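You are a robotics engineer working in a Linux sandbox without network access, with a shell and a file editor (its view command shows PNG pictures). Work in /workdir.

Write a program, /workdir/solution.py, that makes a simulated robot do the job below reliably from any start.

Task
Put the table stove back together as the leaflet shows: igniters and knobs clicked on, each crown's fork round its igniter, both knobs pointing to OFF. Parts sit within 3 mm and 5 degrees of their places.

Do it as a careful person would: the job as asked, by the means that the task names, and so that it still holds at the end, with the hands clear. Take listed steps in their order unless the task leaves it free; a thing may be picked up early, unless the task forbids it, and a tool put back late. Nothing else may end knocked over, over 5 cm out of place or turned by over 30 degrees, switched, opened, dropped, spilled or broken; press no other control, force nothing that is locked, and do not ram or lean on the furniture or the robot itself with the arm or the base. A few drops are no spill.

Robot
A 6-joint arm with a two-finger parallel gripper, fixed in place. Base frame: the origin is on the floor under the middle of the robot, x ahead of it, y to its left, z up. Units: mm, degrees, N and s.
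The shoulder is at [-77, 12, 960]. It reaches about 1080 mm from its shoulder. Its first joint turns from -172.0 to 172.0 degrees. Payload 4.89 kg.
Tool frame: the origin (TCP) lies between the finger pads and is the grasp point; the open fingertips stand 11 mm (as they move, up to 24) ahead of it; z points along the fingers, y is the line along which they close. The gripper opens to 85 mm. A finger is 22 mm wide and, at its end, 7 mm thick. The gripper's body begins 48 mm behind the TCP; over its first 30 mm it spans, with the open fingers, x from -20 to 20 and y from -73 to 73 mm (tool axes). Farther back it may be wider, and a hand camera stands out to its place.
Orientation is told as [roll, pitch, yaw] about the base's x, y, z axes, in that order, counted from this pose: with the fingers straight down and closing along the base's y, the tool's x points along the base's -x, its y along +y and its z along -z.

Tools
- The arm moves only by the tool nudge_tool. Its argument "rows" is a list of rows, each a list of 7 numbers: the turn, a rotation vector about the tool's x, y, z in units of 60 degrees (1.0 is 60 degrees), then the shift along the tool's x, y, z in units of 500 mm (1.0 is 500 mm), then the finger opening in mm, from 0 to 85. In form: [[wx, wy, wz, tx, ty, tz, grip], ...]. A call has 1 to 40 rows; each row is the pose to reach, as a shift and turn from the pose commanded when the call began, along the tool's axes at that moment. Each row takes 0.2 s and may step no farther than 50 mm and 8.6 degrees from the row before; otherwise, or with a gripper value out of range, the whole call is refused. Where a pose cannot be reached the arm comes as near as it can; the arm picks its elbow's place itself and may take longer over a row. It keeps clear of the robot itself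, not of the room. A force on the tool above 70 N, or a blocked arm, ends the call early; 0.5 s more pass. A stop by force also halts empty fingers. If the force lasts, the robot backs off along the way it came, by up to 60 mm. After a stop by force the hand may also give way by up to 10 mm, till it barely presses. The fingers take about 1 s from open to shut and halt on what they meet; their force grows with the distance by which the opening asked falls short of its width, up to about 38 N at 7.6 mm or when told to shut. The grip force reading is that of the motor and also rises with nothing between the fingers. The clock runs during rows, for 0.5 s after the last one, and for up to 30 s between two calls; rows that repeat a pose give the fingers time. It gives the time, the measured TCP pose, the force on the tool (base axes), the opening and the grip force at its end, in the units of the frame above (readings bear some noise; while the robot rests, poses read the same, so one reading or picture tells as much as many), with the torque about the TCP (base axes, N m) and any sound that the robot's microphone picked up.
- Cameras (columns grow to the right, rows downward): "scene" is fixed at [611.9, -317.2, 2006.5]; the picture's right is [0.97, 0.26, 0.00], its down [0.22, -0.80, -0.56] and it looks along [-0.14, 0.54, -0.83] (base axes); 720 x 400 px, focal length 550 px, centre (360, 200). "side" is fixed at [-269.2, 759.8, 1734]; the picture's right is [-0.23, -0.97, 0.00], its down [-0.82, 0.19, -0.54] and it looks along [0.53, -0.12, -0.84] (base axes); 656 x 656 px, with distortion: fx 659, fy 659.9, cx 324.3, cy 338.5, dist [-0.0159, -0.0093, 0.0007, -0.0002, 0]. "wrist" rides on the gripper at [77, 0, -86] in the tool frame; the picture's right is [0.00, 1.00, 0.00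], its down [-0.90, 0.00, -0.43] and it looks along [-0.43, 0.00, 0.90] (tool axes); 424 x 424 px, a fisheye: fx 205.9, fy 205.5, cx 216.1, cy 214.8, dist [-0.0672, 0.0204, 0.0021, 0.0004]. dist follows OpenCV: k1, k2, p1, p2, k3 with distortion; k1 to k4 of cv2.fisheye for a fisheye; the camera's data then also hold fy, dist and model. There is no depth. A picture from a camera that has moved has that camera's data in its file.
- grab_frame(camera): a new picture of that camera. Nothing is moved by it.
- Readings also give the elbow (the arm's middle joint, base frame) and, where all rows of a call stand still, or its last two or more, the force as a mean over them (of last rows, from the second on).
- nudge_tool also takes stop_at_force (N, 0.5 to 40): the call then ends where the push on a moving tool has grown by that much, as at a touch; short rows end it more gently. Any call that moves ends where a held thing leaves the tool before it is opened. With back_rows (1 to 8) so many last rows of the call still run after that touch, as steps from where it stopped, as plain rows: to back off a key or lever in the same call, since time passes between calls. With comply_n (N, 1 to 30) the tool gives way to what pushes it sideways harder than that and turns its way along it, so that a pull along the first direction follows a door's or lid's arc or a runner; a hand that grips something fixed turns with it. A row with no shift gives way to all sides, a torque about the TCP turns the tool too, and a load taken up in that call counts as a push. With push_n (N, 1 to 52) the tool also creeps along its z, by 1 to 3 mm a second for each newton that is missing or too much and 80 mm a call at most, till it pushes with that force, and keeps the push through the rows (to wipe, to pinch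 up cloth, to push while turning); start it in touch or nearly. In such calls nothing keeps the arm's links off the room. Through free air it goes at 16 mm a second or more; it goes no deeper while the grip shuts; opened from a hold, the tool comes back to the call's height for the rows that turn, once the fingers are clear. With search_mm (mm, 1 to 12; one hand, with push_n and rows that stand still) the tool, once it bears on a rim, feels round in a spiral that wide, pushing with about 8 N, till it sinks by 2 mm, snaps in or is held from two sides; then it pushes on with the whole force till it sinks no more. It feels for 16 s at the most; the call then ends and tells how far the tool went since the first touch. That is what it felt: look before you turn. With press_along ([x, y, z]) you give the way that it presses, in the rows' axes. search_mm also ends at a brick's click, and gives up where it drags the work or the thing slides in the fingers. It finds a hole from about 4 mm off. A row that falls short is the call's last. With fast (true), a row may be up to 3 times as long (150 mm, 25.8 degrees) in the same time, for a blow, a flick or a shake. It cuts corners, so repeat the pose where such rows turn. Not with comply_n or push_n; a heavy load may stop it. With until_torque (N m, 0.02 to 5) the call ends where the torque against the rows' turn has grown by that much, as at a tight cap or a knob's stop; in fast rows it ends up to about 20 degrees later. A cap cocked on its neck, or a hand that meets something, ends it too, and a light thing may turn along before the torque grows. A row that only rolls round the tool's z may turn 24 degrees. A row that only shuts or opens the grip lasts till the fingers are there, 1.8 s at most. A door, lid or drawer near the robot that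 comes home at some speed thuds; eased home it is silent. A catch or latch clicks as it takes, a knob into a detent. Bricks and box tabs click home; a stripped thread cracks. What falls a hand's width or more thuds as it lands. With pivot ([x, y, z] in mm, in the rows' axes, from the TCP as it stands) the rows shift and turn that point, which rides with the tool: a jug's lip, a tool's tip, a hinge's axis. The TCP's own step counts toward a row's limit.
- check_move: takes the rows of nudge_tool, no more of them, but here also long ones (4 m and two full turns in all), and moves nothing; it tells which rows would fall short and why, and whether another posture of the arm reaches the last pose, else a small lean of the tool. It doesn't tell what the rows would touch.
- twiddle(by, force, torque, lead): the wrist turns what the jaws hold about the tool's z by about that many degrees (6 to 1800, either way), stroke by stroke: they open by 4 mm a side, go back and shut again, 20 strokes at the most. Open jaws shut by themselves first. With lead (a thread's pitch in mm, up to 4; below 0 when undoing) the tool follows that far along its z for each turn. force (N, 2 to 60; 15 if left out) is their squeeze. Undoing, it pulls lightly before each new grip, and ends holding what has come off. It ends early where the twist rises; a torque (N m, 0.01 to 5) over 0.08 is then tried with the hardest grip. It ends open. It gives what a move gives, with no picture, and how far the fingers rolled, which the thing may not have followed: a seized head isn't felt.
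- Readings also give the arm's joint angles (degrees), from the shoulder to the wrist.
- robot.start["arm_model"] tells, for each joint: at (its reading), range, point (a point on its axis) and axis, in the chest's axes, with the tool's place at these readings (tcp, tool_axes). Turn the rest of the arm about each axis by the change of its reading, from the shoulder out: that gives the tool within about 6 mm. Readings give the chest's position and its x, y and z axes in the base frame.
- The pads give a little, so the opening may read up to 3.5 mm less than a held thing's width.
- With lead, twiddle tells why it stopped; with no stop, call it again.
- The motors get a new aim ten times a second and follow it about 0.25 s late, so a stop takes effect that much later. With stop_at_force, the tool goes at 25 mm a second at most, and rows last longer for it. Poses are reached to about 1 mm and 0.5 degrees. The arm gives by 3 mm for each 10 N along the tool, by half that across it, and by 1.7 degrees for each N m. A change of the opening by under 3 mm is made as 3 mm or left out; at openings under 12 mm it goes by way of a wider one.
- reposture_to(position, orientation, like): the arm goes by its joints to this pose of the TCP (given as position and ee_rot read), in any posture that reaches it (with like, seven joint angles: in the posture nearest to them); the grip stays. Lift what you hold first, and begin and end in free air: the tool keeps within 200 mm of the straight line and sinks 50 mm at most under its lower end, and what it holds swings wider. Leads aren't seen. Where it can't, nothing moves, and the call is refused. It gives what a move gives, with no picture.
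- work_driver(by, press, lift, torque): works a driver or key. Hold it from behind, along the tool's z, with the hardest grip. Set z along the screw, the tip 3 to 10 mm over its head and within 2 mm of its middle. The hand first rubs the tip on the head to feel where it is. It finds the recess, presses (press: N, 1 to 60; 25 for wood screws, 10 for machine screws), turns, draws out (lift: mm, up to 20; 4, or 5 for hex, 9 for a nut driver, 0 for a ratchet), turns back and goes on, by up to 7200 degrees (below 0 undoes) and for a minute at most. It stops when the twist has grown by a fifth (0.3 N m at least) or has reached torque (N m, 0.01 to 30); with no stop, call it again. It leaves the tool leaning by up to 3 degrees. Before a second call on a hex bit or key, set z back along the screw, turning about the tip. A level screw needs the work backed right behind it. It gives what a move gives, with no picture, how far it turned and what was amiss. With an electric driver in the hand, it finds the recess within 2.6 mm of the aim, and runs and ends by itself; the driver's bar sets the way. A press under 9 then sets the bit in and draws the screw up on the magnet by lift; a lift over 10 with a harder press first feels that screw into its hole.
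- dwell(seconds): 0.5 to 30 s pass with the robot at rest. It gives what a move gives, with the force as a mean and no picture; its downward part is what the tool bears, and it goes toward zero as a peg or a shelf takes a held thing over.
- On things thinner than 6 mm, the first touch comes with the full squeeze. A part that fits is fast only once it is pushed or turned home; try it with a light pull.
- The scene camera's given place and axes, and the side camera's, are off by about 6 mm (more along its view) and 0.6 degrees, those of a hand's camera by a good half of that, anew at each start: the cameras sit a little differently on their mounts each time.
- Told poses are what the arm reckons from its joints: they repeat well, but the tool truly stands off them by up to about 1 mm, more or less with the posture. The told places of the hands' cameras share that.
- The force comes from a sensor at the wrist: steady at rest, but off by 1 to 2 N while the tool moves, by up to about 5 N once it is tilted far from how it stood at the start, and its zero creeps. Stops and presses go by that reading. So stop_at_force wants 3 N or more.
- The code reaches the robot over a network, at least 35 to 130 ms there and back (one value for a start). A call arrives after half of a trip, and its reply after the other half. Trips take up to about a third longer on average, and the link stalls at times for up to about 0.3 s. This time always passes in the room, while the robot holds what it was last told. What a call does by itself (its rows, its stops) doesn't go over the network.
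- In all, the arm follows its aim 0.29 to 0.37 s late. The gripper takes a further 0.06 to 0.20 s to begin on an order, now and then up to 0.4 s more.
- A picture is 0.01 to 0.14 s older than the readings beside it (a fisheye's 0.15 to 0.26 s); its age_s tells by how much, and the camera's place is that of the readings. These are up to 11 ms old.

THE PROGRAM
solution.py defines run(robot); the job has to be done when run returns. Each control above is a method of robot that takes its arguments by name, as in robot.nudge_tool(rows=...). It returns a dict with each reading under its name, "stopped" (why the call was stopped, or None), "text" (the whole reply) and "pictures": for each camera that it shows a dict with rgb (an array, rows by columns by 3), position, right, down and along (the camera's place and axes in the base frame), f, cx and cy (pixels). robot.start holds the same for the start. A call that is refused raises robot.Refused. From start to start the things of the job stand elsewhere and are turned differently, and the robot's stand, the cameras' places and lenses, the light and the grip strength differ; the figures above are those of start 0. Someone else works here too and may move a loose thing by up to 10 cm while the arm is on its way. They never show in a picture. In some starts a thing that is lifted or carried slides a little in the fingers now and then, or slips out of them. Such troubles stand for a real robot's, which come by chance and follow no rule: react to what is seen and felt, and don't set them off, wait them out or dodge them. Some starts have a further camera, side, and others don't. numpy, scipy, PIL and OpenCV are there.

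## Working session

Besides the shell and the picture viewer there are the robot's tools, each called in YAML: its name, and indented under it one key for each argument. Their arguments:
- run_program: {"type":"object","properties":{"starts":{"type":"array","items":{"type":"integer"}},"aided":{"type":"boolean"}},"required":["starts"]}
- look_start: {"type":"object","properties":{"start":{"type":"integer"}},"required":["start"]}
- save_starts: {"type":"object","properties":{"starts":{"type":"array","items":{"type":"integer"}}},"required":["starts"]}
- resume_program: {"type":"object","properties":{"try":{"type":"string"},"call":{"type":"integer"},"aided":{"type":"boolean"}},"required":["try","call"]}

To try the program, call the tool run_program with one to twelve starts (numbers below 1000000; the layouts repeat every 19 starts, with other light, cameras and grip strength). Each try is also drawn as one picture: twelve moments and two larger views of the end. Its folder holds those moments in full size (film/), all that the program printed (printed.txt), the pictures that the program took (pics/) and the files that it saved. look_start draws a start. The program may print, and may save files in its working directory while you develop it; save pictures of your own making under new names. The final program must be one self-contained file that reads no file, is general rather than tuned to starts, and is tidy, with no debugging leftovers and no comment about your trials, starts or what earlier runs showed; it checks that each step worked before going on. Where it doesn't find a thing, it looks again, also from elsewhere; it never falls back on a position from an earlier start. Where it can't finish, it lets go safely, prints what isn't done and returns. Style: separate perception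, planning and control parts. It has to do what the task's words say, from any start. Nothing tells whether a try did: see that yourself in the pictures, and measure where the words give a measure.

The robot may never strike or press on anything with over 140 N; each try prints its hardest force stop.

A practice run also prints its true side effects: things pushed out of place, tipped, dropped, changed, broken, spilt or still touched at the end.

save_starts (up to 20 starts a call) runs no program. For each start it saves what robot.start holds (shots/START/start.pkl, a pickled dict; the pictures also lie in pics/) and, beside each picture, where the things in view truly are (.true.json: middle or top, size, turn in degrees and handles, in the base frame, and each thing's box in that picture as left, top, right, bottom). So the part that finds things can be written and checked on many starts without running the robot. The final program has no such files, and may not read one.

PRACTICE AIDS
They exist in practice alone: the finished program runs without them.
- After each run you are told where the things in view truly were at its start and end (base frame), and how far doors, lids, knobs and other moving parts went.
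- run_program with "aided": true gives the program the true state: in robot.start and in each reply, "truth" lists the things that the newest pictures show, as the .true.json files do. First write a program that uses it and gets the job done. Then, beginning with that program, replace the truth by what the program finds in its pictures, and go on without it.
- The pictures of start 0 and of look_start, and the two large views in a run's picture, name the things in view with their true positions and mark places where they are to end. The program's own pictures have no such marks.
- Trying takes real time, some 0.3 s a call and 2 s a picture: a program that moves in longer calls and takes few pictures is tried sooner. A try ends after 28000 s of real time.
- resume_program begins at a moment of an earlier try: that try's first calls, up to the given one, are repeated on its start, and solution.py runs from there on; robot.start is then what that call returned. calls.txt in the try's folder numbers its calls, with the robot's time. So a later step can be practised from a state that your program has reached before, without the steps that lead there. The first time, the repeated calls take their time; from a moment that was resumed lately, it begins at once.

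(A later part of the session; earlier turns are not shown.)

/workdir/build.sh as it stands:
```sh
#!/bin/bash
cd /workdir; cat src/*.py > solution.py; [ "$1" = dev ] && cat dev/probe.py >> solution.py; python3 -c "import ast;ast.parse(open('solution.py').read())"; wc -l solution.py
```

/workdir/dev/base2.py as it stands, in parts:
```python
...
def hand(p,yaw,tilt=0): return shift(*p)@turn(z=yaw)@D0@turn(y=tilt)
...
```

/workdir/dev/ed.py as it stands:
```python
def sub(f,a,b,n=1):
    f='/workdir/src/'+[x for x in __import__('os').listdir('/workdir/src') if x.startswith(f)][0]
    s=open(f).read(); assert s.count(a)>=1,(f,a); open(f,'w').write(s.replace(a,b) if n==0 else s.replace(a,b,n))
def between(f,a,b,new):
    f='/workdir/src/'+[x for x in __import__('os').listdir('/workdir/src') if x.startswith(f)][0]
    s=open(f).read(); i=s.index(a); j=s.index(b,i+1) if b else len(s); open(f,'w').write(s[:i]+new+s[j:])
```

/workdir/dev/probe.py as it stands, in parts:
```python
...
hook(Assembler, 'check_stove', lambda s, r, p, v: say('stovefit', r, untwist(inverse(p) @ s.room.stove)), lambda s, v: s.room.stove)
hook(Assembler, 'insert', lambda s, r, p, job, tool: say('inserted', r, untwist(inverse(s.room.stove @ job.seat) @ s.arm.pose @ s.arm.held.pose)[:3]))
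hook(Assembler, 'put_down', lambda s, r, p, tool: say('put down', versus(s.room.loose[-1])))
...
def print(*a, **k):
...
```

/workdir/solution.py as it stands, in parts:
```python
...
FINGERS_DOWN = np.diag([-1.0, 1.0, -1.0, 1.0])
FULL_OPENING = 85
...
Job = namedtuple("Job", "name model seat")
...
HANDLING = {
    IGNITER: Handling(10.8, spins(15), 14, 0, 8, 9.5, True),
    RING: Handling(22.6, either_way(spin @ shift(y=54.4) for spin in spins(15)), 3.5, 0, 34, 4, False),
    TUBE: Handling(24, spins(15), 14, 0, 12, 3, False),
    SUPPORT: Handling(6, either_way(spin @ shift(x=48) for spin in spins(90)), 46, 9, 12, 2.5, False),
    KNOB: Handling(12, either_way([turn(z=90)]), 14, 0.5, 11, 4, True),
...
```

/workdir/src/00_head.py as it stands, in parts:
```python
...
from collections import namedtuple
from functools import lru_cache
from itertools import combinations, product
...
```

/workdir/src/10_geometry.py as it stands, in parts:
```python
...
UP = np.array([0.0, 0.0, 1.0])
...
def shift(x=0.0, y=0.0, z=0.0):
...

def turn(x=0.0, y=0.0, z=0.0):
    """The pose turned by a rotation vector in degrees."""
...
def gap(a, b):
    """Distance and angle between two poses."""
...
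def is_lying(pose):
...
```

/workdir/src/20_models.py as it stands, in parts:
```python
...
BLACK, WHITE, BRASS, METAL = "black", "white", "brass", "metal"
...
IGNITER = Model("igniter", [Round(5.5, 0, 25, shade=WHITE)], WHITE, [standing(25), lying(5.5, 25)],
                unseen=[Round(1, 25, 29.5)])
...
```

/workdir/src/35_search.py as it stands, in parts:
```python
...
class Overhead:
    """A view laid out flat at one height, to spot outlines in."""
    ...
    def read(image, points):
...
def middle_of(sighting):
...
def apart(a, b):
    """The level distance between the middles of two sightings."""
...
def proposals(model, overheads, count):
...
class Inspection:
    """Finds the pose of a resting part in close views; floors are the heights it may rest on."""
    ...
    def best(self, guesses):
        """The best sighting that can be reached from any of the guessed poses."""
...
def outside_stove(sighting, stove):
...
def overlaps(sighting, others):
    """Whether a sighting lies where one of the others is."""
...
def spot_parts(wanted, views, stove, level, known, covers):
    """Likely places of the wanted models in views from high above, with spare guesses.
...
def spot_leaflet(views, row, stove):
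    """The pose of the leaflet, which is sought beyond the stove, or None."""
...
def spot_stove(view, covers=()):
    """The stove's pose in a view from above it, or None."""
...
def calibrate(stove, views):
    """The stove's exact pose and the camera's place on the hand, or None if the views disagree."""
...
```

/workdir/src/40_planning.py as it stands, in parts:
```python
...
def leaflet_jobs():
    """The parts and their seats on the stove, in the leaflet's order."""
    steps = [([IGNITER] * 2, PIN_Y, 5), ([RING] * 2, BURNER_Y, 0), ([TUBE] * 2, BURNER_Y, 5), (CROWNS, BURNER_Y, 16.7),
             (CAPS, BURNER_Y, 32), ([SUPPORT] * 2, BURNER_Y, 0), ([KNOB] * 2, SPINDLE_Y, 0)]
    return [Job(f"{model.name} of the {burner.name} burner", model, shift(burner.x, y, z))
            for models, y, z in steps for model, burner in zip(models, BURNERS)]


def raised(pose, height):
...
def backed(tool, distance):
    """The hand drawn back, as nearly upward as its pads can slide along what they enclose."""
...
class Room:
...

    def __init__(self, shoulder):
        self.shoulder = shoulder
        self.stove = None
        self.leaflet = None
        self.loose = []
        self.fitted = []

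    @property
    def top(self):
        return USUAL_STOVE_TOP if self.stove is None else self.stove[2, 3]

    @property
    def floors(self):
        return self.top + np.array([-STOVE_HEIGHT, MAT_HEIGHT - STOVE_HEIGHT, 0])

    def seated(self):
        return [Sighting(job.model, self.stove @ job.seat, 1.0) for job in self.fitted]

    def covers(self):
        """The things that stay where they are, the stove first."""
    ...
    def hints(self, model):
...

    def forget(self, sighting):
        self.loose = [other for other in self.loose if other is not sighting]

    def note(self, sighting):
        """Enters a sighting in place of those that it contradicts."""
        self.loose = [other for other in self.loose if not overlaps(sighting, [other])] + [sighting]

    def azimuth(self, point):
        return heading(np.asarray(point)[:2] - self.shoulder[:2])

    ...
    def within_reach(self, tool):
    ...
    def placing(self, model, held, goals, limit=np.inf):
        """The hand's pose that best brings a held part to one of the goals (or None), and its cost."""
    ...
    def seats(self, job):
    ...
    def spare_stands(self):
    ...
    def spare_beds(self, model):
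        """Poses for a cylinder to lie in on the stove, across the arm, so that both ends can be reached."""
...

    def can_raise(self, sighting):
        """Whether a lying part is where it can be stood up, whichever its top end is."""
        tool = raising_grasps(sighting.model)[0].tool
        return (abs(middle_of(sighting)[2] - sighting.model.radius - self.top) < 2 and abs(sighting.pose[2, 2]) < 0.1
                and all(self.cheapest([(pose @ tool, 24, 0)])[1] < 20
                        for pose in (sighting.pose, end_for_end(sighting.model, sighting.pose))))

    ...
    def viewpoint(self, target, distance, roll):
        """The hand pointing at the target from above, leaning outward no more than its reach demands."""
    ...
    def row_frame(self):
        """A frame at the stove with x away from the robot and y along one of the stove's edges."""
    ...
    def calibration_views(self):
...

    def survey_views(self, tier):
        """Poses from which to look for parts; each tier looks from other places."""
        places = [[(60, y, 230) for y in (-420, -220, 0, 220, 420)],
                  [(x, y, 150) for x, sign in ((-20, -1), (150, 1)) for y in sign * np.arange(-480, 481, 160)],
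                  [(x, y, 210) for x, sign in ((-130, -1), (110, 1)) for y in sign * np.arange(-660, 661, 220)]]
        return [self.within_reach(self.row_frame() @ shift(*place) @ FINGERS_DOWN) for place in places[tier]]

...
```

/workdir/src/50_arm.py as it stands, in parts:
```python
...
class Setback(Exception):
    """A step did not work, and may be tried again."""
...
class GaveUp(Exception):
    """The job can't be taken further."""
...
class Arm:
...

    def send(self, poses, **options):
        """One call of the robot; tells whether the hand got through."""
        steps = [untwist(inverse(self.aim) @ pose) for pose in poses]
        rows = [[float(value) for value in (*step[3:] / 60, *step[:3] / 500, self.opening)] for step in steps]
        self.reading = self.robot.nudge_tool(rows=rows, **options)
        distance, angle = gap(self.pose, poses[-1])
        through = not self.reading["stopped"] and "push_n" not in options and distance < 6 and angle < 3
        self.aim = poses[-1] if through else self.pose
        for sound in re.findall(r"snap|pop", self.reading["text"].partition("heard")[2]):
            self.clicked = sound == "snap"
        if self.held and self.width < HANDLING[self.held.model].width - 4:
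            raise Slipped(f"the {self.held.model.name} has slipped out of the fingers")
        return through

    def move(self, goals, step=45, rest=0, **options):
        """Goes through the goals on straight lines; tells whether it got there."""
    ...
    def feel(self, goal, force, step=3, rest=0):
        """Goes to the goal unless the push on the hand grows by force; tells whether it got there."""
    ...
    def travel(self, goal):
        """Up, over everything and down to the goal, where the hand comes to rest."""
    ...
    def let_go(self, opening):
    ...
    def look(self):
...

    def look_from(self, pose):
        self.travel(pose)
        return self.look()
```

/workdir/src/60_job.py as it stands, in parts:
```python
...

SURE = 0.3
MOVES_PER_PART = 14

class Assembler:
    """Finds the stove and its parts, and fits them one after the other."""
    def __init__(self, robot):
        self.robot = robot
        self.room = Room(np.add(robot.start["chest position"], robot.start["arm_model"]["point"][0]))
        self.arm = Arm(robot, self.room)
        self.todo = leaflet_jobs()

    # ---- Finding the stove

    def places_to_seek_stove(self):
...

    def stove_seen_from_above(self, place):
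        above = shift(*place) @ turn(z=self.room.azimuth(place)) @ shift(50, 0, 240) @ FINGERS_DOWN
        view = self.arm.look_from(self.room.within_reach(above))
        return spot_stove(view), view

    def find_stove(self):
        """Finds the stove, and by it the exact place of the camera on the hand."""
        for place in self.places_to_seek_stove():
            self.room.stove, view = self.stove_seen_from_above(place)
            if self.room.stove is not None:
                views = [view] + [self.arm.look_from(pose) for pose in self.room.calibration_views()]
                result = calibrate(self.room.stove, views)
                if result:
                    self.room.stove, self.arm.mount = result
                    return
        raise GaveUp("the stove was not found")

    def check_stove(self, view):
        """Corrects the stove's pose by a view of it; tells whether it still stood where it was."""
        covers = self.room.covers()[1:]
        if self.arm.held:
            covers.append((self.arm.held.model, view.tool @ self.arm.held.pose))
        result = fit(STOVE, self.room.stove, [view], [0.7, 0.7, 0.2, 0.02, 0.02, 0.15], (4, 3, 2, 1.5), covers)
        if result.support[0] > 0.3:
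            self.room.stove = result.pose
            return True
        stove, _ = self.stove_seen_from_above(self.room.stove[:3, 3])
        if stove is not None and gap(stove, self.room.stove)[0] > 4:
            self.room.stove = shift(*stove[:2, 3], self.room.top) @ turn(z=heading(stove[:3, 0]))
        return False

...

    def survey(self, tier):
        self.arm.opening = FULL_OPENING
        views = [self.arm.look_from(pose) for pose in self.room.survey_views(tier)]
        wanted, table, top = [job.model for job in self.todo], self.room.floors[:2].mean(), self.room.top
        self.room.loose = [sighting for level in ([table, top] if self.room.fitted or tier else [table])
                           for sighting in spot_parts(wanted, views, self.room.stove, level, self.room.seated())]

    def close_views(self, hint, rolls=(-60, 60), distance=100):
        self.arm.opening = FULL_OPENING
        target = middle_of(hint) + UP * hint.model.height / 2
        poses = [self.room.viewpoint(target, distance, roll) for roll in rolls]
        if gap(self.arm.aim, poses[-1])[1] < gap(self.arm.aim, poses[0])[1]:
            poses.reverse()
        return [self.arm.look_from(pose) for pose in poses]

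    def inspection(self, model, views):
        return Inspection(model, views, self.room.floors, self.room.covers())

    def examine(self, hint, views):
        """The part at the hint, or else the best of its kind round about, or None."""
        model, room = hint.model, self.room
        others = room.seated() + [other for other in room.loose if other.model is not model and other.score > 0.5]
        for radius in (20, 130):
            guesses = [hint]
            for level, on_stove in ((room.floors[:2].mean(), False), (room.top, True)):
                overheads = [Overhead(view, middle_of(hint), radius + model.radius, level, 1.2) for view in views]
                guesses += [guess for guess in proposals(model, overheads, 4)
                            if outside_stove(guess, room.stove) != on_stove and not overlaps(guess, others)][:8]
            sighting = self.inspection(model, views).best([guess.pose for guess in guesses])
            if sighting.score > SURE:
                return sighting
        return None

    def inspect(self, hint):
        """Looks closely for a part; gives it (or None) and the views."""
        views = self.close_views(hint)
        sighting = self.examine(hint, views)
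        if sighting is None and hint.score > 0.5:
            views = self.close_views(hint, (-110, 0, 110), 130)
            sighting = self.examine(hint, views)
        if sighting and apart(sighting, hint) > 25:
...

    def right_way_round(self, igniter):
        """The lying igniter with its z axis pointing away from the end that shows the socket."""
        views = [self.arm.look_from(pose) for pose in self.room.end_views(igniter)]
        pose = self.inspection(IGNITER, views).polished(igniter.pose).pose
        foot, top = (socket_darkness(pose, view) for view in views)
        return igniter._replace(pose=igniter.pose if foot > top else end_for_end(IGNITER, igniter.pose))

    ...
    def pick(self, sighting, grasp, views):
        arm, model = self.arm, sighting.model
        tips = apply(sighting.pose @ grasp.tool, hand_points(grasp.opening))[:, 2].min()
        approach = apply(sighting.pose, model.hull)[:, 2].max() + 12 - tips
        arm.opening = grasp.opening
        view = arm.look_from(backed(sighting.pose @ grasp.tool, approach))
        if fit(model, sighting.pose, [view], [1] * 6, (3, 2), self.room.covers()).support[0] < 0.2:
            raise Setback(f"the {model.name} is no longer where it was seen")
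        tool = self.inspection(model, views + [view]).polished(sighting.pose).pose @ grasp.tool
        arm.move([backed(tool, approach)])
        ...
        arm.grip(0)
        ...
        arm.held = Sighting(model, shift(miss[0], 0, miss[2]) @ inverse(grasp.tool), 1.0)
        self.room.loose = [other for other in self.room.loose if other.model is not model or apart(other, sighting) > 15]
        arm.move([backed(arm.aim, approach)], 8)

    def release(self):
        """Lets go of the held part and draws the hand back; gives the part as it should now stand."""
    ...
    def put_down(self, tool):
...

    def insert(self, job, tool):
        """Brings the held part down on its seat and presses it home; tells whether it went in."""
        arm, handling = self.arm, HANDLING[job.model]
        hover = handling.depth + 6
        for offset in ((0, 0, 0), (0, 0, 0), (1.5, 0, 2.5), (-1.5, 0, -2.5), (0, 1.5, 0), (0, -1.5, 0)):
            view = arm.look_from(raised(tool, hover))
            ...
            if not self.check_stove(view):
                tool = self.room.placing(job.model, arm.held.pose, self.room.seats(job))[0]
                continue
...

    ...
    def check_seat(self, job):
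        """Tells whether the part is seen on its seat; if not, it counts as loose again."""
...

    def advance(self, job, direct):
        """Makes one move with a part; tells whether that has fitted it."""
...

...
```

```bash
cd /workdir; python3 - <<'EOF'
exec(open('dev/ed.py').read())
sub('40','''    def azimuth(self, point):''','''    def doubt(self, sighting):
        self.loose = [other._replace(score=other.score / 2) if other is sighting else other for other in self.loose]

    def azimuth(self, point):''')
sub('40','''    def can_raise(self''','''    def spare_poses(self, job, pose):
        """Where a part that is held in this pose can be put aside."""
        if job.model.radius > 50:
            return self.seats(job)
        return self.spare_beds(job.model) if is_lying(pose) and len(job.model.rests) > 1 else self.spare_stands()

    def can_raise(self''')
sub('40','''[Job(f"{model.name} of the {burner.name} burner", model''','''[Job(f"{burner.name} burner's {model.name.removeprefix(burner.name + ' ')}", model''')
sub('50','''    def look_from(self, pose):
        self.travel(pose)
        return self.look()
''','''    def look_from(self, pose):
        self.travel(pose)
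        return self.look()

    def look_from_all(self, poses):
        """Views from those of the poses that can be reached."""
        views = []
        for pose in poses:
            with suppress(Setback):
                views.append(self.look_from(pose))
        return views
''')
sub('00','''from functools''','''from contextlib import suppress
from functools''')
between('60','    def stove_seen_from_above','    def check_stove','''    def stove_seen_from_above(self, place):
        above = shift(*place) @ turn(z=self.room.azimuth(place)) @ shift(50, 0, 240) @ FINGERS_DOWN
        view = self.arm.look_from(self.room.within_reach(above))
        return spot_stove(view), view

    def find_stove(self):
        """Finds the stove, and by it the exact place of the camera on the hand."""
        for place in self.places_to_seek_stove():
            with suppress(Setback):
                self.room.stove, view = self.stove_seen_from_above(place)
                if self.room.stove is None:
                    continue
                views = [view] + [self.arm.look_from(pose) for pose in self.room.calibration_views()]
                result = calibrate(self.room.stove, views)
                if result:
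                    self.room.stove, self.arm.mount = result
                    return
        raise GaveUp("the stove was not found")

''')
between('60','    def survey','    def right_way_round','''    def survey(self, tier):
        room = self.room
        self.arm.opening = FULL_OPENING
        views = self.arm.look_from_all(room.survey_views(tier))
        if room.leaflet is None:
            room.leaflet = spot_leaflet(views, room.row_frame(), room.stove)
        wanted, table = [job.model for job in self.todo], room.floors[:2].mean()
        room.loose = [sighting for level in ([table, room.top] if self.begun or tier else [table])
                      for sighting in spot_parts(wanted, views, room.stove, level, room.seated(), room.covers())]

    def close_views(self, hint, rolls=(-60, 60), distance=100):
        self.arm.opening = FULL_OPENING
        target = middle_of(hint) + UP * hint.model.height / 2
        poses = [self.room.viewpoint(target, distance, roll) for roll in rolls]
        if gap(self.arm.aim, poses[-1])[1] < gap(self.arm.aim, poses[0])[1]:
            poses.reverse()
        return self.arm.look_from_all(poses)

    def inspection(self, model, views):
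        return Inspection(model, views, self.room.floors, self.room.covers())

    def examine(self, hint, views):
        """The part at the hint, or else the best of its kind round about, or None."""
        model, room = hint.model, self.room
        others = room.seated() + [other for other in room.loose if other.model is not model and other.score > 0.5]
        for radius in (20, 130) if len(views) > 1 else ():
            guesses = [hint]
            for level, on_stove in ((room.floors[:2].mean(), False), (room.top, True)):
                overheads = [Overhead(view, middle_of(hint), radius + model.radius, level, 1.2) for view in views]
                guesses += [guess for guess in proposals(model, overheads, 4)
                            if outside_stove(guess, room.stove) != on_stove and not overlaps(guess, others)][:8]
            sighting = self.inspection(model, views).best([guess.pose for guess in guesses])
            white_on_white = model.shade == WHITE and not outside_stove(sighting, room.stove)
            if sighting.score > (FAINT if white_on_white else SURE):
                return sighting
        return None

    def inspect(self, hint):
        """Looks closely for a part; gives it (or None) and the views."""
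        views = self.close_views(hint)
        sighting = self.examine(hint, views)
        if sighting is None and hint.score > 0.45:
            views = self.close_views(hint, (-110, 0, 110), 130)
            sighting = self.examine(hint, views)
        if sighting and apart(sighting, hint) > 25:
            views = self.close_views(sighting)
            sighting = self.examine(sighting, views)
        return sighting, views

    def locate(self, model):
        """A loose part of this kind and the views that show it; looks from new places where none is known."""
        for tier in (0, 1, 2, None):
            for hint in self.room.hints(model):
                sighting, views = self.inspect(hint)
                self.room.forget(hint)
                if sighting:
                    self.room.note(sighting._replace(score=hint.score))
                    return sighting, views
            if tier is not None:
                self.survey(tier)
        raise GaveUp(f"no {model.name} was found")

''')
sub('60','SURE = 0.3\n','SURE, FAINT = 0.3, 0.18\n')
sub('60','''        self.todo = leaflet_jobs()
''','''        self.todo = leaflet_jobs()
        self.begun = False
''')
sub('60','''self.room.covers()).support[0] < 0.2:''','''self.room.covers()).support[0] < least:''')
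sub('60','''        view = arm.look_from(backed(sighting.pose @ grasp.tool, approach))
''','''        view = arm.look_from(backed(sighting.pose @ grasp.tool, approach))
        least = min(0.2, sighting.score / 2)
''')
sub('60','''        self.room.loose = [other for other in self.room.loose if other.model is not model or apart(other, sighting) > 15]
''','''        self.room.forget(sighting)
        self.begun = True
''')
between('40','    def forget','    def azimuth','''    def forget(self, sighting):
        self.loose = [other for other in self.loose if other.model is not sighting.model or apart(other, sighting) > 15]

    def note(self, sighting):
        """Enters a sighting in place of those that it contradicts."""
        self.loose = [other for other in self.loose if not overlaps(sighting, [other])] + [sighting]

''')
between('60','    def advance',None,'''    def carry_to(self, goals):
        """The hand's pose that brings the held part to one of the goals."""
        held = self.arm.held
        tool, _ = self.room.placing(held.model, held.pose, goals)
        if tool is None:
            raise Setback(f"the {held.model.name} can't be set down as it is held")
        return tool

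    def advance(self, job):
        """Makes one move with a part; tells whether that has fitted it."""
        sighting, views = self.locate(job.model)
        if job.model is IGNITER and is_lying(sighting.pose) and self.room.can_raise(sighting):
            sighting = self.right_way_round(sighting)
        plan = self.room.plan(job, sighting, True)
        if plan.grasp is None:
            raise GaveUp(f"the {job.model.name} is out of reach")
        self.pick(sighting, plan.grasp, views)
        if not plan.seats:
            self.put_down(self.carry_to(plan.goals))
            return False
        if not self.insert(job):
            raise Setback("it would not go in")
        self.release()
        return self.check_seat(job)

    def empty_hand(self, job):
        """Puts aside what the hand still holds, and notes where that should be sought."""
        arm, held = self.arm, self.arm.held
        if held is None:
            return
        pose = arm.pose @ held.pose
        if arm.has_lost_hold:
            self.room.note(held._replace(pose=pose))
            arm.let_go(30)
        else:
            self.put_down(self.carry_to(self.room.spare_poses(job, pose)))

    def fit_part(self, job):
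        for _ in range(MOVES_PER_PART):
            try:
                self.empty_hand(job)
                if self.advance(job):
                    return
            except Setback as setback:
                print(f"{job.name}: {setback}")
        raise GaveUp(f"the {job.name} could not be fitted")

    def assemble(self):
        self.find_stove()
        self.survey(0)
        while self.todo:
            self.fit_part(self.todo[0])
            self.room.fitted.append(self.todo.pop(0))

    def withdraw(self):
        """Sets down what is still held, and lifts the empty hand clear."""
        arm = self.arm
        if arm.held:
            with suppress(Setback):
                self.empty_hand(self.todo[0])
        if arm.held:
            with suppress(Setback):
                arm.feel(raised(arm.aim, -250), 4)
            arm.let_go(round(arm.width) + 10)
        arm.move([self.room.within_reach(raised(arm.aim, max(0, self.room.top + 220 - arm.aim[2, 3])))], 20)


def run(robot):
    assembler = Assembler(robot)
    try:
        assembler.assemble()
        print("The stove is assembled.")
    except GaveUp as trouble:
        print(f"Stopped, as {trouble}. Not fitted: {', '.join(job.name for job in assembler.todo)}.")
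    assembler.withdraw()
''')
sub('60','''    def insert(self, job, tool):''','''    def insert(self, job):''')
sub('60','''        hover = handling.depth + 6
''','''        tool, hover = self.carry_to(self.room.seats(job)), handling.depth + 6
''')
sub('60','''tool = self.room.placing(job.model, arm.held.pose, self.room.seats(job))[0]''','''tool = self.carry_to(self.room.seats(job))''')
sub('50','''        if self.held and self.width < HANDLING[self.held.model].width - 4:
''','''        if self.has_lost_hold:
''')
sub('50','''    def send(self''','''    @property
    def has_lost_hold(self):
        return self.held is not None and self.width < HANDLING[self.held.model].width - 4

    def send(self''')
EOF
sed -i "s/lambda s, r, p, job, tool: say('inserted'/lambda s, r, p, job: say('inserted'/" dev/probe.py; python3 --version; ./build.sh dev
```

```text
Python 3.13.15
1620 solution.py
```

run_program:
  starts: [39,41,45,48]
  aided: true

```text
start 39: the program ran to its end; ended at 993 s after 470 calls; force stops 0; side effects: none; picture: runs/015_start39/film.png
truly, at the start (base frame, mm): table stove middle [317.0, 543.0, 778.0], turned -45.0 degrees; drip ring middle [-26.0, 780.0, 754.0], turned -45.0 degrees; mixer tube middle [83.0, 692.0, 761.0], turned -45.0 degrees; large burner crown middle [134.0, 742.0, 758.0], turned -45.0 degrees; large burner cap middle [248.0, 835.0, 756.0], turned -78.0 degrees; pan support middle [96.0, 902.0, 777.0], turned -45.0 degrees; drip ring middle [554.0, 167.0, 754.0], turned 132.0 degrees; mixer tube middle [465.0, 310.0, 761.0], turned -45.0 degrees; small burner crown middle [514.0, 359.0, 758.0], turned -45.0 degrees; small burner cap middle [585.0, 518.0, 749.0], turned 97.0 degrees; pan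 support middle [741.0, 394.0, 776.0], turned -42.0 degrees; igniter middle [204.0, 773.0, 753.0], turned -1.0 degrees; stove knob middle [25.0, 602.0, 759.0], turned 149.0 degrees; igniter middle [561.0, 413.0, 762.0], turned -45.0 degrees; stove knob middle [449.0, 247.0, 761.0], turned -69.0 degrees; blue drying board middle [582.0, 299.0, 748.0], turned -45.0 degrees
truly, at the end (base frame, mm): table stove middle [317.0, 543.0, 778.0], turned -45.0 degrees; drip ring middle [412.0, 498.0, 806.0], turned -120.0 degrees; mixer tube middle [412.0, 498.0, 818.0], turned -66.0 degrees; large burner crown middle [267.0, 634.0, 827.0], turned -45.0 degrees; large burner cap middle [271.0, 639.0, 840.0], turned -78.0 degrees; pan support middle [271.0, 639.0, 829.0], turned -45.0 degrees; drip ring middle [270.0, 638.0, 806.0], turned -167.0 degrees; small burner crown middle [406.0, 491.0, 827.0], turned -44.0 degrees; small burner cap middle [412.0, 497.0, 840.0], turned 108.0 degrees; pan support middle [413.0, 497.0, 829.0], turned -45.0 degrees; igniter middle [387.0, 472.0, 819.0], turned -143.0 degrees; stove knob middle [184.0, 552.0, 814.0], turned -45.0 degrees; igniter middle [245.0, 613.0, 819.0], turned -31.0 degrees; stove knob middle [325.0, 410.0, 814.0], turned -45.0 degrees; blue drying board middle [582.0, 299.0, 748.0], turned -45.0 degrees
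large burner's mixer tube: the mixer tube is no longer where it was seen
small burner's crown: the small crown has slipped out of the fingers
small burner's cap: the small cap has slipped out of the fingers
The stove is assembled.

start 41: the program ran to its end; ended at 1897 s after 1054 calls; force stops 0; side effects: none; picture: runs/015_start41/film.png
truly, at the start (base frame, mm): table stove middle [458.0, 543.0, 778.0], turned -45.0 degrees; drip ring middle [115.0, 780.0, 754.0], turned -45.0 degrees; mixer tube middle [225.0, 692.0, 761.0], turned -45.0 degrees; large burner crown middle [286.0, 751.0, 758.0], turned -118.0 degrees; large burner cap middle [371.0, 838.0, 756.0], turned -45.0 degrees; pan support middle [264.0, 932.0, 777.0], turned 41.0 degrees; drip ring middle [695.0, 200.0, 754.0], turned -45.0 degrees; mixer tube middle [607.0, 310.0, 761.0], turned -45.0 degrees; small burner crown middle [655.0, 359.0, 758.0], turned -45.0 degrees; small burner cap middle [769.0, 482.0, 756.0], turned -70.0 degrees; pan support middle [858.0, 336.0, 777.0], turned 144.0 degrees; igniter middle [213.0, 738.0, 753.0], turned -55.0 degrees; stove knob middle [162.0, 663.0, 761.0], turned -88.0 degrees; igniter middle [742.0, 411.0, 753.0], turned 97.0 degrees; stove knob middle [551.0, 246.0, 761.0], turned -175.0 degrees
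truly, at the end (base frame, mm): table stove middle [458.0, 543.0, 778.0], turned -45.0 degrees; drip ring middle [553.0, 497.0, 806.0], turned -77.0 degrees; mixer tube middle [412.0, 638.0, 818.0], turned -75.0 degrees; large burner crown middle [408.0, 634.0, 827.0], turned -45.0 degrees; large burner cap middle [411.0, 639.0, 840.0], turned -75.0 degrees; pan support middle [554.0, 497.0, 829.0], turned 45.0 degrees; drip ring middle [411.0, 638.0, 806.0], turned 44.0 degrees; mixer tube middle [553.0, 497.0, 818.0], turned -31.0 degrees; small burner crown middle [547.0, 490.0, 827.0], turned -46.0 degrees; small burner cap middle [553.0, 497.0, 840.0], turned -70.0 degrees; pan support middle [412.0, 639.0, 829.0], turned 135.0 degrees; igniter middle [386.0, 613.0, 819.0], turned -158.0 degrees; stove knob middle [325.0, 552.0, 814.0], turned -45.0 degrees; igniter middle [528.0, 471.0, 819.0], turned -127.0 degrees; stove knob middle [466.0, 410.0, 814.0], turned -45.0 degrees; blue drying board middle [723.0, 299.0, 748.0], turned -45.0 degrees
large burner's drip ring: it would not go in
large burner's drip ring: it would not go in
large burner's drip ring: it would not go in
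small burner's drip ring: it would not go in
small burner's drip ring: it would not go in
small burner's drip ring: it would not go in
small burner's drip ring: it would not go in
small burner's drip ring: it would not go in
small burner's drip ring: it would not go in
The stove is assembled.

start 45: the program ran to its end; ended at 521 s after 265 calls; force stops 0; side effects: none; picture: runs/015_start45/film.png
truly, at the start (base frame, mm): table stove middle [387.0, 472.0, 778.0], turned -45.0 degrees; drip ring middle [44.0, 709.0, 754.0], turned -45.0 degrees; mixer tube middle [154.0, 621.0, 761.0], turned -45.0 degrees; large burner crown middle [205.0, 672.0, 758.0], turned -45.0 degrees; large burner cap middle [315.0, 762.0, 756.0], turned 65.0 degrees; pan support middle [192.0, 863.0, 777.0], turned 42.0 degrees; drip ring middle [615.0, 86.0, 754.0], turned -162.0 degrees; mixer tube middle [496.0, 244.0, 761.0], turned 112.0 degrees; small burner crown middle [585.0, 288.0, 758.0], turned -45.0 degrees; small burner cap middle [656.0, 443.0, 752.0], turned 110.0 degrees; pan support middle [827.0, 322.0, 775.0], turned -139.0 degrees; igniter middle [260.0, 660.0, 753.0], turned 45.0 degrees; stove knob middle [109.0, 542.0, 761.0], turned 99.0 degrees; igniter middle [685.0, 383.0, 753.0], turned 5.0 degrees; stove knob middle [476.0, 168.0, 761.0], turned -148.0 degrees; grey drying board middle [143.0, 738.0, 748.0], turned -45.0 degrees
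truly, at the end (base frame, mm): table stove middle [387.0, 472.0, 778.0], turned -45.0 degrees; drip ring middle [44.0, 709.0, 754.0], turned -45.0 degrees; mixer tube middle [154.0, 621.0, 761.0], turned -45.0 degrees; large burner crown middle [164.0, 706.0, 758.0], turned -42.0 degrees; large burner cap middle [315.0, 762.0, 756.0], turned 65.0 degrees; pan support middle [192.0, 863.0, 777.0], turned 42.0 degrees; drip ring middle [615.0, 86.0, 754.0], turned -162.0 degrees; mixer tube middle [496.0, 244.0, 761.0], turned 112.0 degrees; small burner crown middle [585.0, 288.0, 758.0], turned -45.0 degrees; small burner cap middle [656.0, 443.0, 752.0], turned 110.0 degrees; pan support middle [827.0, 322.0, 775.0], turned -139.0 degrees; igniter middle [258.0, 662.0, 753.0], turned 134.0 degrees; stove knob middle [109.0, 542.0, 761.0], turned 99.0 degrees; igniter middle [316.0, 542.0, 820.0], turned -162.0 degrees; stove knob middle [476.0, 168.0, 761.0], turned -148.0 degrees; grey drying board middle [143.0, 738.0, 748.0], turned -45.0 degrees
small burner's igniter: the hand has met something on its way
small burner's igniter: the hand has met something on its way
small burner's igniter: the hand has met something on its way
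small burner's igniter: the hand has met something on its way
small burner's igniter: the hand has met something on its way
small burner's igniter: the hand has met something on its way
small burner's igniter: the hand has met something on its way
small burner's igniter: the hand has met something on its way
small burner's igniter: the hand has met something on its way
small burner's igniter: the hand has met something on its way
small burner's igniter: the hand has met something on its way
small burner's igniter: the hand has met something on its way
small burner's igniter: the hand has met something on its way
small burner's igniter: the hand has met something on its way
Stopped, as the small burner's igniter could not be fitted. Not fitted: small burner's igniter, large burner's drip ring, small burner's drip ring, large burner's mixer tube, small burner's mixer tube, large burner's crown, small burner's crown, large burner's cap, small burner's cap, large burner's pan support, small burner's pan support, large burner's knob, small burner's knob.

start 48: the program ran to its end; ended at 1510 s after 732 calls; force stops 2, the hardest at 74 N; side effects: panel door leaf is still touched; picture: runs/015_start48/film.png
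truly, at the start (base frame, mm): table stove middle [485.0, 523.0, 778.0], turned 50.0 degrees; drip ring middle [151.0, 745.0, 754.0], turned -45.0 degrees; mixer tube middle [241.0, 654.0, 761.0], turned 79.0 degrees; large burner crown middle [311.0, 707.0, 758.0], turned -45.0 degrees; large burner cap middle [431.0, 810.0, 756.0], turned 135.0 degrees; pan support middle [273.0, 867.0, 777.0], turned -45.0 degrees; drip ring middle [717.0, 187.0, 754.0], turned -41.0 degrees; mixer tube middle [561.0, 296.0, 753.0], turned -166.0 degrees; small burner crown middle [691.0, 323.0, 758.0], turned -45.0 degrees; small burner cap middle [763.0, 450.0, 756.0], turned -9.0 degrees; pan support middle [902.0, 394.0, 775.0], turned 35.0 degrees; igniter middle [315.0, 605.0, 745.0], turned -113.0 degrees; stove knob middle [206.0, 593.0, 761.0], turned -72.0 degrees; igniter middle [738.0, 378.0, 762.0], turned -45.0 degrees; stove knob middle [558.0, 212.0, 759.0], turned -129.0 degrees; grey drying board middle [250.0, 773.0, 748.0], turned -45.0 degrees
truly, at the end (base frame, mm): table stove middle [484.0, 524.0, 778.0], turned 50.0 degrees; drip ring middle [521.0, 623.0, 806.0], turned -122.0 degrees; mixer tube middle [522.0, 622.0, 818.0], turned 74.0 degrees; large burner crown middle [397.0, 465.0, 827.0], turned 50.0 degrees; large burner cap middle [393.0, 469.0, 840.0], turned 96.0 degrees; pan support middle [273.0, 867.0, 777.0], turned -45.0 degrees; drip ring middle [393.0, 469.0, 806.0], turned -34.0 degrees; mixer tube middle [392.0, 470.0, 818.0], turned -174.0 degrees; small burner crown middle [529.0, 616.0, 827.0], turned 52.0 degrees; small burner cap middle [521.0, 613.0, 846.0], turned 109.0 degrees; pan support middle [961.0, 440.0, 769.0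], turned 45.0 degrees; igniter middle [550.0, 600.0, 819.0], turned 78.0 degrees; stove knob middle [206.0, 593.0, 761.0], turned -72.0 degrees; igniter middle [421.0, 446.0, 821.0], turned -11.0 degrees; stove knob middle [558.0, 212.0, 759.0], turned -129.0 degrees; door lever middle [-236.0, 927.0, 1021.0], turned to -0.0 degrees (shut 0.0, open 40.0)
truly, parts that move: door lever turns from 0 (shut) to 40 (open) degrees: -0 at the start, -0 to -0 on the way, -0 at the end; door turns from 0 (shut) to 100 (open) degrees: 0 at the start, 0 to 0 on the way, -0 at the end
small burner's drip ring: it would not go in
small burner's drip ring: it would not go in
small burner's cap: the small cap has slipped out of the fingers
small burner's cap: the fingers have met something beside the small cap
small burner's cap: the small cap has slipped out of the fingers
small burner's cap: the fingers have met something beside the small cap
Stopped, as no small cap was found. Not fitted: small burner's cap, large burner's pan support, small burner's pan support, large burner's knob, small burner's knob.
```

```bash
cd /workdir; cut -c1-200 runs/015_start39/log.txt | grep -v "^.*stovefit" | sed -n 1,200p | awk 'NR>22'
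```

```text
[91 t173] picked 10.8
[96 t184]    call {'stop_at_force': 3} [   5.  -100.9   31.7] F [0.3, -0.3, -0.9] w 10.8 stopped in row 7: F
[98 t189] put down igniter at [ -0.2 -81.7  15.7] tilt 0 score 1.00 ERR [-2.4  0.1 10.4] truetilt 90
[103 t199] examine [26, 27] hint 1.00 igniter at [ -0.3 -83.   14.7] tilt 0 score 0.41 ERR [-0.3 -0.8  0.4] truetilt 0
[103 t199] plan seats=True cost 0.0 graspcost 0.0 open 27 lean 0 posture [423.    7.1] took 0.5
[110 t212] picked 10.8
[114 t217] hold 29 moved [-0.3  0.1  0. ] [ 0.   0.1 -0. ] igniter at [99.9 -0.9 33.7] tilt 0 score 1.00 ERR [-0.4 -0.7 -0.6] truetilt 0
[116 t218]    call {'stop_at_force': 4} [100.1  -1.8  44.7] F [0.0, 0.6, 1.1] w 10.8 stopped in row 9: F
[117 t221]    call {'stop_at_force': 24} [100.4  -0.4  38.2] F [-0.8, 0.5, 1.9] w 10.8 heard: snap | stopped in row 14: F
[117 t224] inserted True [ 0.2  1.1 -5.4]
[123 t234] SEATED igniter at [100.5  -1.3  19.6] tilt 0 score 0.61 ERR [-0.5 -1.1 -0.6] truetilt 0
[123 t234] ===== large burner's drip ring
[128 t246] examine [32, 33] hint 0.63 drip ring at [435.  -98.5 -46.8] tilt 0 score 0.40 ERR [ 0.3 -1.4 -1. ] truetilt 0
[128 t246] plan seats=True cost 3.4 graspcost 0.0 open 39 lean 0 posture [414.2   5.3] took 4.2
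[135 t264] picked 23.9
[139 t271] hold 35 moved [-0.6  1.3 -1.4] [0.3 0.6 0. ] drip ring at [-102.5   33.1   44.8] tilt 1 score 1.00 ERR [-0.6 -0.2 -0.4] truetilt 1
[141 t272]    call {'stop_at_force': 4} [-145.7    7.6   29.2] F [0.2, 0.7, 0.5] w 23.9 stopped in row 22: F
[141 t277] inserted True [-0.1 -0.3  2.1]
[148 t289] SEATED drip ring at [-99.   35.1   6. ] tilt 0 score 0.40 ERR [ 0.5 -0.6 -0.4] truetilt 0
[148 t289] ===== small burner's drip ring
[153 t298] examine [38, 39] hint 0.48 drip ring at [-411.2  -75.7  -45.7] tilt 0 score 0.37 ERR [-1.6 -0.3 -0. ] truetilt 0
[153 t298] plan seats=True cost 1.8 graspcost 0.0 open 39 lean 0 posture [671.2   7.4] took 3.9
[160 t317] picked 20.3
[164 t324] hold 41 moved [ 1.3 -1.2 -1.7] [ 0.1  0.1 -0. ] drip ring at [101.1  31.5  47.3] tilt 0 score 1.00 ERR [-0.4 -0.5  0.9] truetilt 0
[166 t325]    call {'stop_at_force': 4} [146.6   8.7  29.4] F [0.5, 0.6, 0.8] w 20.3 stopped in row 22: F
[166 t330] inserted True [-0.1 -0.3  3.2]
[173 t341] SEATED drip ring at [100.2  35.7   5.9] tilt 0 score 0.40 ERR [ 0.4 -0.5 -0.4] truetilt 0
[173 t341] ===== large burner's mixer tube
[177 t348] examine [44, 45] hint 0.61 mixer tube at [270.3 -60.  -39.4] tilt 0 score 0.71 ERR [-0.2 -0.5 -0.8] truetilt 0
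[177 t348] plan seats=True cost 0.8 graspcost 0.0 open 40 lean 0 posture [397.4  37.9] took 1.7
[180 t358] PRINT large burner's mixer tube: the mixer tube is no longer where it was seen
[185 t366] examine [47, 48] hint 0.61 mixer tube at [337.4 -36.6 -39.2] tilt 0 score 0.79 ERR [-0.2 -0.5 -0.6] truetilt 0
[189 t376] examine [49, 50] hint 0.79 mixer tube at [337.1 -36.5 -39.5] tilt 0 score 0.71 ERR [-0.3 -0.2 -0.9] truetilt 0
[189 t376] plan seats=True cost 0.7 graspcost 0.0 open 40 lean 0 posture [433.9  -1.5] took 2.3
[196 t392] picked 22.0
[200 t400] hold 52 moved [-0.1  0.1  0.1] [ 0.1 -0.8  0. ] mixer tube at [-99.7  36.1  37.3] tilt 1 score 1.00 ERR [ 0.5  0.2 -1.1] truetilt 1
[202 t401]    call {'stop_at_force': 4} [-100.1   35.6   42.2] F [-0.3, 0.5, 0.6] w 22.0 stopped in row 11: F
[202 t404] inserted True [-0.2  0.4 -0.6]
[208 t414] SEATED mixer tube at [-99.9  35.1  17.3] tilt 0 score 0.53 ERR [-0. -1. -1.] truetilt 0
[208 t414] ===== small burner's mixer tube
[212 t421] examine [55, 56] hint 0.59 mixer tube at [-270.2  -59.6  -40.9] tilt 2 score 0.61 ERR [ 0.5 -0.3 -2.3] truetilt 0
[212 t421] plan seats=True cost 0.8 graspcost 0.0 open 40 lean 2 posture [571.5  -1.6] took 2.6
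[219 t438] picked 23.2
[223 t445] hold 58 moved [-0. -0.  0.] [-0.3 -0.6  0. ] mixer tube at [100.2  36.6  35.8] tilt 1 score 1.00 ERR [ 0.3  0.5 -1.6] truetilt 0
[225 t446]    call {'stop_at_force': 4} [99.7 34.3 42.8] F [-0.7, 0.7, 0.3] w 22.3 stopped in row 11: F
[225 t450] inserted True [-0.3 -0.4 -0.5]
[231 t460] SEATED mixer tube at [100.1  34.9  17.2] tilt 0 score 0.61 ERR [-0.  -1.3 -1. ] truetilt 0
[231 t460] ===== large burner's crown
[236 t469] examine [61, 62] hint 0.64 large crown at [-269.5   11.6  -42.1] tilt 0 score 0.65 ERR [ 0.3 -0.2 -0.3] truetilt 0 dyaw 0.4
[236 t469] plan seats=True cost 0.1 graspcost 0.0 open 74 lean 0 posture [640.6  16.7] took 0.3
[243 t494] picked 56.0
[247 t500] hold 64 moved [-0.3  0.1  0.4] [ 0.1 -1.   0.5] large crown at [-100.4   29.7   47.7] tilt 1 score 1.00 ERR [-0.4 -0.1 -0.5] truetilt 0 dyaw -0.3
[249 t501]    call {'stop_at_force': 4} [-99.1  34.6  42.7] F [-0.5, 0.2, 0.2] w 56.0 stopped in row 12: F
[249 t504] inserted True [0.1 0.1 0. ]
[255 t514] SEATED large crown at [-99.8  29.3  26.9] tilt 0 score 0.64 ERR [-0.3 -0.  -0.4] truetilt 0 dyaw 0.2
[255 t514] ===== small burner's crown
[260 t523] examine [67, 68] hint 0.65 small crown at [269.9   9.2 -42.2] tilt 0 score 0.62 ERR [-0.3 -0.8 -0.5] truetilt 0 dyaw 0.1
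[260 t523] plan seats=True cost 0.0 graspcost 0.0 open 62 lean 0 posture [475.  -10.1] took 0.4
[267 t548] picked 46.1
[268 t548]    call {} [269.7  18.2  87.8] F [-0.2, 0.2, -0.3] w 32.4 stopped in row 4: the held thing left the tool; the commanded pose is now the measured one
[268 t550] PRINT small burner's crown: the small crown has slipped out of the fingers
[274 t560] examine [70, 71] hint 1.00 small crown at [293.8  32.4 -41.8] tilt 0 score 0.66 ERR [-0.  -0.3 -0.1] truetilt 0 dyaw 0.2
[281 t576] examine [72, 73] hint 0.66 small crown at [293.5  32.5 -41.9] tilt 0 score 0.66 ERR [-0.1 -0.1 -0.3] truetilt 0 dyaw 0.3
[281 t576] plan seats=True cost 0.0 graspcost 0.0 open 62 lean 0 posture [499.5 -13.8] took 0.4
[288 t598] picked 44.5
[292 t604] hold 75 moved [-0.5  0.   0.3] [-0.3 -1.   0.5] small crown at [99.9 25.8 47.3] tilt 1 score 1.00 ERR [ 0.4  0.2 -1. ] truetilt 0 dyaw -0.7
[294 t606]    call {'stop_at_force': 4} [100.2  35.9  44.8] F [-0.4, -0.4, 0.8] w 44.5 stopped in row 12: F
[294 t609] inserted True [0.3 0.8 0. ]
[300 t619] SEATED small crown at [100.5  26.   26.6] tilt 0 score 0.61 ERR [-0.2 -0.8 -0.7] truetilt 0 dyaw -0.3
[300 t619] ===== large burner's cap
[307 t630] examine [78, 79] hint 0.89 large cap at [-254.2  158.5  -45.5] tilt 0 score 0.76 ERR [ 0.4 -0.5 -1.6] truetilt 0
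[307 t630] plan seats=True cost 0.3 graspcost 0.0 open 74 lean 0 posture [747.1   6.7] took 0.9
[315 t649] picked 56.9
[319 t654] hold 81 moved [0.1 0.1 0.2] [ 0.  -0.4  0. ] large cap at [-100.9   34.2   51.4] tilt 0 score 1.00 ERR [-0.  -0.7 -1.7] truetilt 0
[321 t658] inserted True [ 0.2  0.2 -0.7]
[327 t668] SEATED large cap at [-100.1   35.5   38.6] tilt 0 score 0.57 ERR [ 0.1 -0.7 -1.7] truetilt 0
[327 t668] ===== small burner's cap
[334 t680] examine [84, 85] hint 0.90 small cap at [206.9 172.2 -53.1] tilt 0 score 0.80 ERR [-0.4 -0.4 -2.4] truetilt 5
[334 t680] plan seats=True cost 0.4 graspcost 0.0 open 62 lean 0 posture [626.8  -4.1] took 0.9
[342 t698] picked 45.2
[343 t698]    call {} [207.1 172.6  93.5] F [-0.2, 0.2, -0.6] w 26.8 heard: thud | stopped in row 5: the held thing left the tool; the commanded pose is now the measured one
[343 t700] PRINT small burner's cap: the small cap has slipped out of the fingers
[349 t710] examine [87, 88] hint 1.00 small cap at [207.1 170.2 -53. ] tilt 0 score 0.82 ERR [-0.7 -1.  -2.3] truetilt 5
[349 t710] plan seats=True cost 0.4 graspcost 0.0 open 62 lean 0 posture [624.7  -4.1] took 0.9
[356 t728] picked 45.2
[360 t733] hold 90 moved [-0.2  0.  -0.1] [-0.3  0.2  0. ] small cap at [100.   35.1  51.4] tilt 1 score 1.00 ERR [ 0.1  0.4 -2.9] truetilt 3
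[362 t734]    call {'stop_at_force': 4} [100.1  34.8  60.7] F [-0.5, -0.1, 1.3] w 45.2 stopped in row 8: F
[362 t737] inserted True [ 0.2  0.6 -1.4]
[368 t747] SEATED small cap at [100.5  34.6  38.5] tilt 0 score 0.73 ERR [-0.3 -0.9 -1.9] truetilt 0
[368 t747] ===== large burner's pan support
[372 t756] examine [93, 94] hint 0.84 pan support at [-409.7   98.7  -22.4] tilt 0 score 0.80 ERR [0.2 0.1 0.4] truetilt 0 dyaw -0.1
[372 t756] plan seats=True cost 0.1 graspcost 0.0 open 22 lean 0 posture [764.5 -36. ] took 0.1
[378 t770] picked 5.9
[382 t777] hold 96 moved [2.3 0.3 1. ] [ 0.1  1.8 -0.1] pan support at [-100.8   32.7   46.1] tilt 2 score 1.00 ERR [-0.9 -1.   2.8] truetilt 4 dyaw -0.0
[384 t778]    call {'stop_at_force': 4} [-99.5 -12.6  74.5] F [-0.5, 0.1, -3.2] w 5.9 stopped in row 10: F
[385 t781]    call {'push_n': 10, 'search_mm': 4} [-100.8  -13.5   70.1] F [3.2, -5.0, 3.8] w 5.9 the tool went since the first touch: [-1.1, 0.5, -1.7]
[385 t798] inserted True [-0.8  0.7  2.3]
[391 t809] SEATED pan support at [-100.7   35.6   30. ] tilt 0 score 0.73 ERR [-0.4  0.1  0.6] truetilt 0 dyaw -0.2
[391 t809] ===== small burner's pan support
[395 t818] examine [99, 100] hint 0.79 pan support at [405.4 195.5 -22.4] tilt 5 score 0.80 ERR [-0.7 -0.3  1. ] truetilt 5 dyaw 0.4
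[395 t818] plan seats=True cost 0.1 graspcost 0.0 open 22 lean 5 posture [754.3  25. ] took 0.1
[401 t835] picked 5.9
[405 t843] hold 102 moved [-0.1  0.   0. ] [ 0.2 -0.5  0. ] pan support at [99.7 35.  47.2] tilt 0 score 1.00 ERR [-0.2 -0.2  1.7] truetilt 0 dyaw -0.1
[407 t844]    call {'stop_at_force': 4} [100.3  83.8  72.2] F [-0.8, -0.1, -3.0] w 5.9 stopped in row 11: F
[407 t847] inserted True [0.2 0.2 2. ]
[413 t857] SEATED pan support at [100.3  35.7  29.9] tilt 0 score 0.77 ERR [-0.4 -0.   0.4] truetilt 0 dyaw -0.1
[413 t857] ===== large burner's knob
[418 t867] examine [105, 106] hint 0.61 knob at [-247.9 -164.1  -41.5] tilt 19 score 0.76 ERR [ 0.3  0.4 -0.9] truetilt 20 dyaw -0.1
[418 t867] plan seats=True cost 2.7 graspcost 0.0 open 28 lean 19 posture [436.  155.4] took 0.1
[426 t900] picked 12.1
[431 t913] hold 108 moved [-0.6  0.1  0.2] [ 0.   0.3 -0.2] knob at [-100.7  -87.3   30.1] tilt 0 score 1.00 ERR [ 0.6  0.4 -1.4] truetilt 1 dyaw 0.5
[433 t914]    call {'stop_at_force': 4} [-99.4 -89.1  49.9] F [0.2, 0.7, 0.8] w 12.1 stopped in row 6: F
[434 t916]    call {'push_n': 10, 'search_mm': 4} [-100.6  -88.9   40.4] F [-0.1, 1.0, 0.9] w 12.1 the tool went since the first touch: [-0.5, 0.2, -8.5] | stopped in row 2: it sank and bears again, o
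[435 t919]    call {'stop_at_force': 24} [-100.4  -88.7   38.8] F [-0.1, 0.4, 1.1] w 12.1 heard: snap | stopped in row 9: F
[435 t922] inserted True [-0.3  1.5 -0.2]
[442 t933] SEATED knob at [-100.1  -86.9   14. ] tilt 0 score 0.77 ERR [-0.  -0.8 -0.4] truetilt 0 dyaw -0.4
[442 t933] ===== small burner's knob
[447 t943] examine [111, 112] hint 0.37 knob at [ 302.4 -115.4  -38.6] tilt 0 score 0.85 ERR [-0.2 -0.2 -0.2] truetilt 0 dyaw -0.5
[447 t943] plan seats=True cost 0.9 graspcost 0.0 open 28 lean 0 posture [347.4   5. ] took 0.1
[454 t963] picked 12.1
[458 t970] hold 114 moved [-0.4  0.1  0.6] [-0.1  0.2 -0.1] knob at [ 99.3 -88.8  29.9] tilt 0 score 1.00 ERR [ 0.8  0.1 -1.6] truetilt 0 dyaw 0.3
[460 t972]    call {'stop_at_force': 4} [100.5 -87.7  49.1] F [0.0, 0.3, -0.2] w 12.1 stopped in row 6: F
[461 t973]    call {'push_n': 10, 'search_mm': 4} [ 99.4 -86.7  39.9] F [-0.2, 0.0, 1.7] w 12.1 the tool went since the first touch: [-0.2, 1.3, -9.3] | stopped in row 2: it sank and bears again, or i
[462 t977]    call {'stop_at_force': 24} [ 99.9 -86.9  38.4] F [-0.6, 0.0, 1.4] w 12.1 heard: snap | stopped in row 9: F
[462 t980] inserted True [ 0.1  1.7 -0.3]
[469 t991] SEATED knob at [100.2 -87.   14. ] tilt 0 score 0.82 ERR [ 0.1 -0.1 -0.6] truetilt 0 dyaw 0.2
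[469 t991] PRINT The stove is assembled.
```

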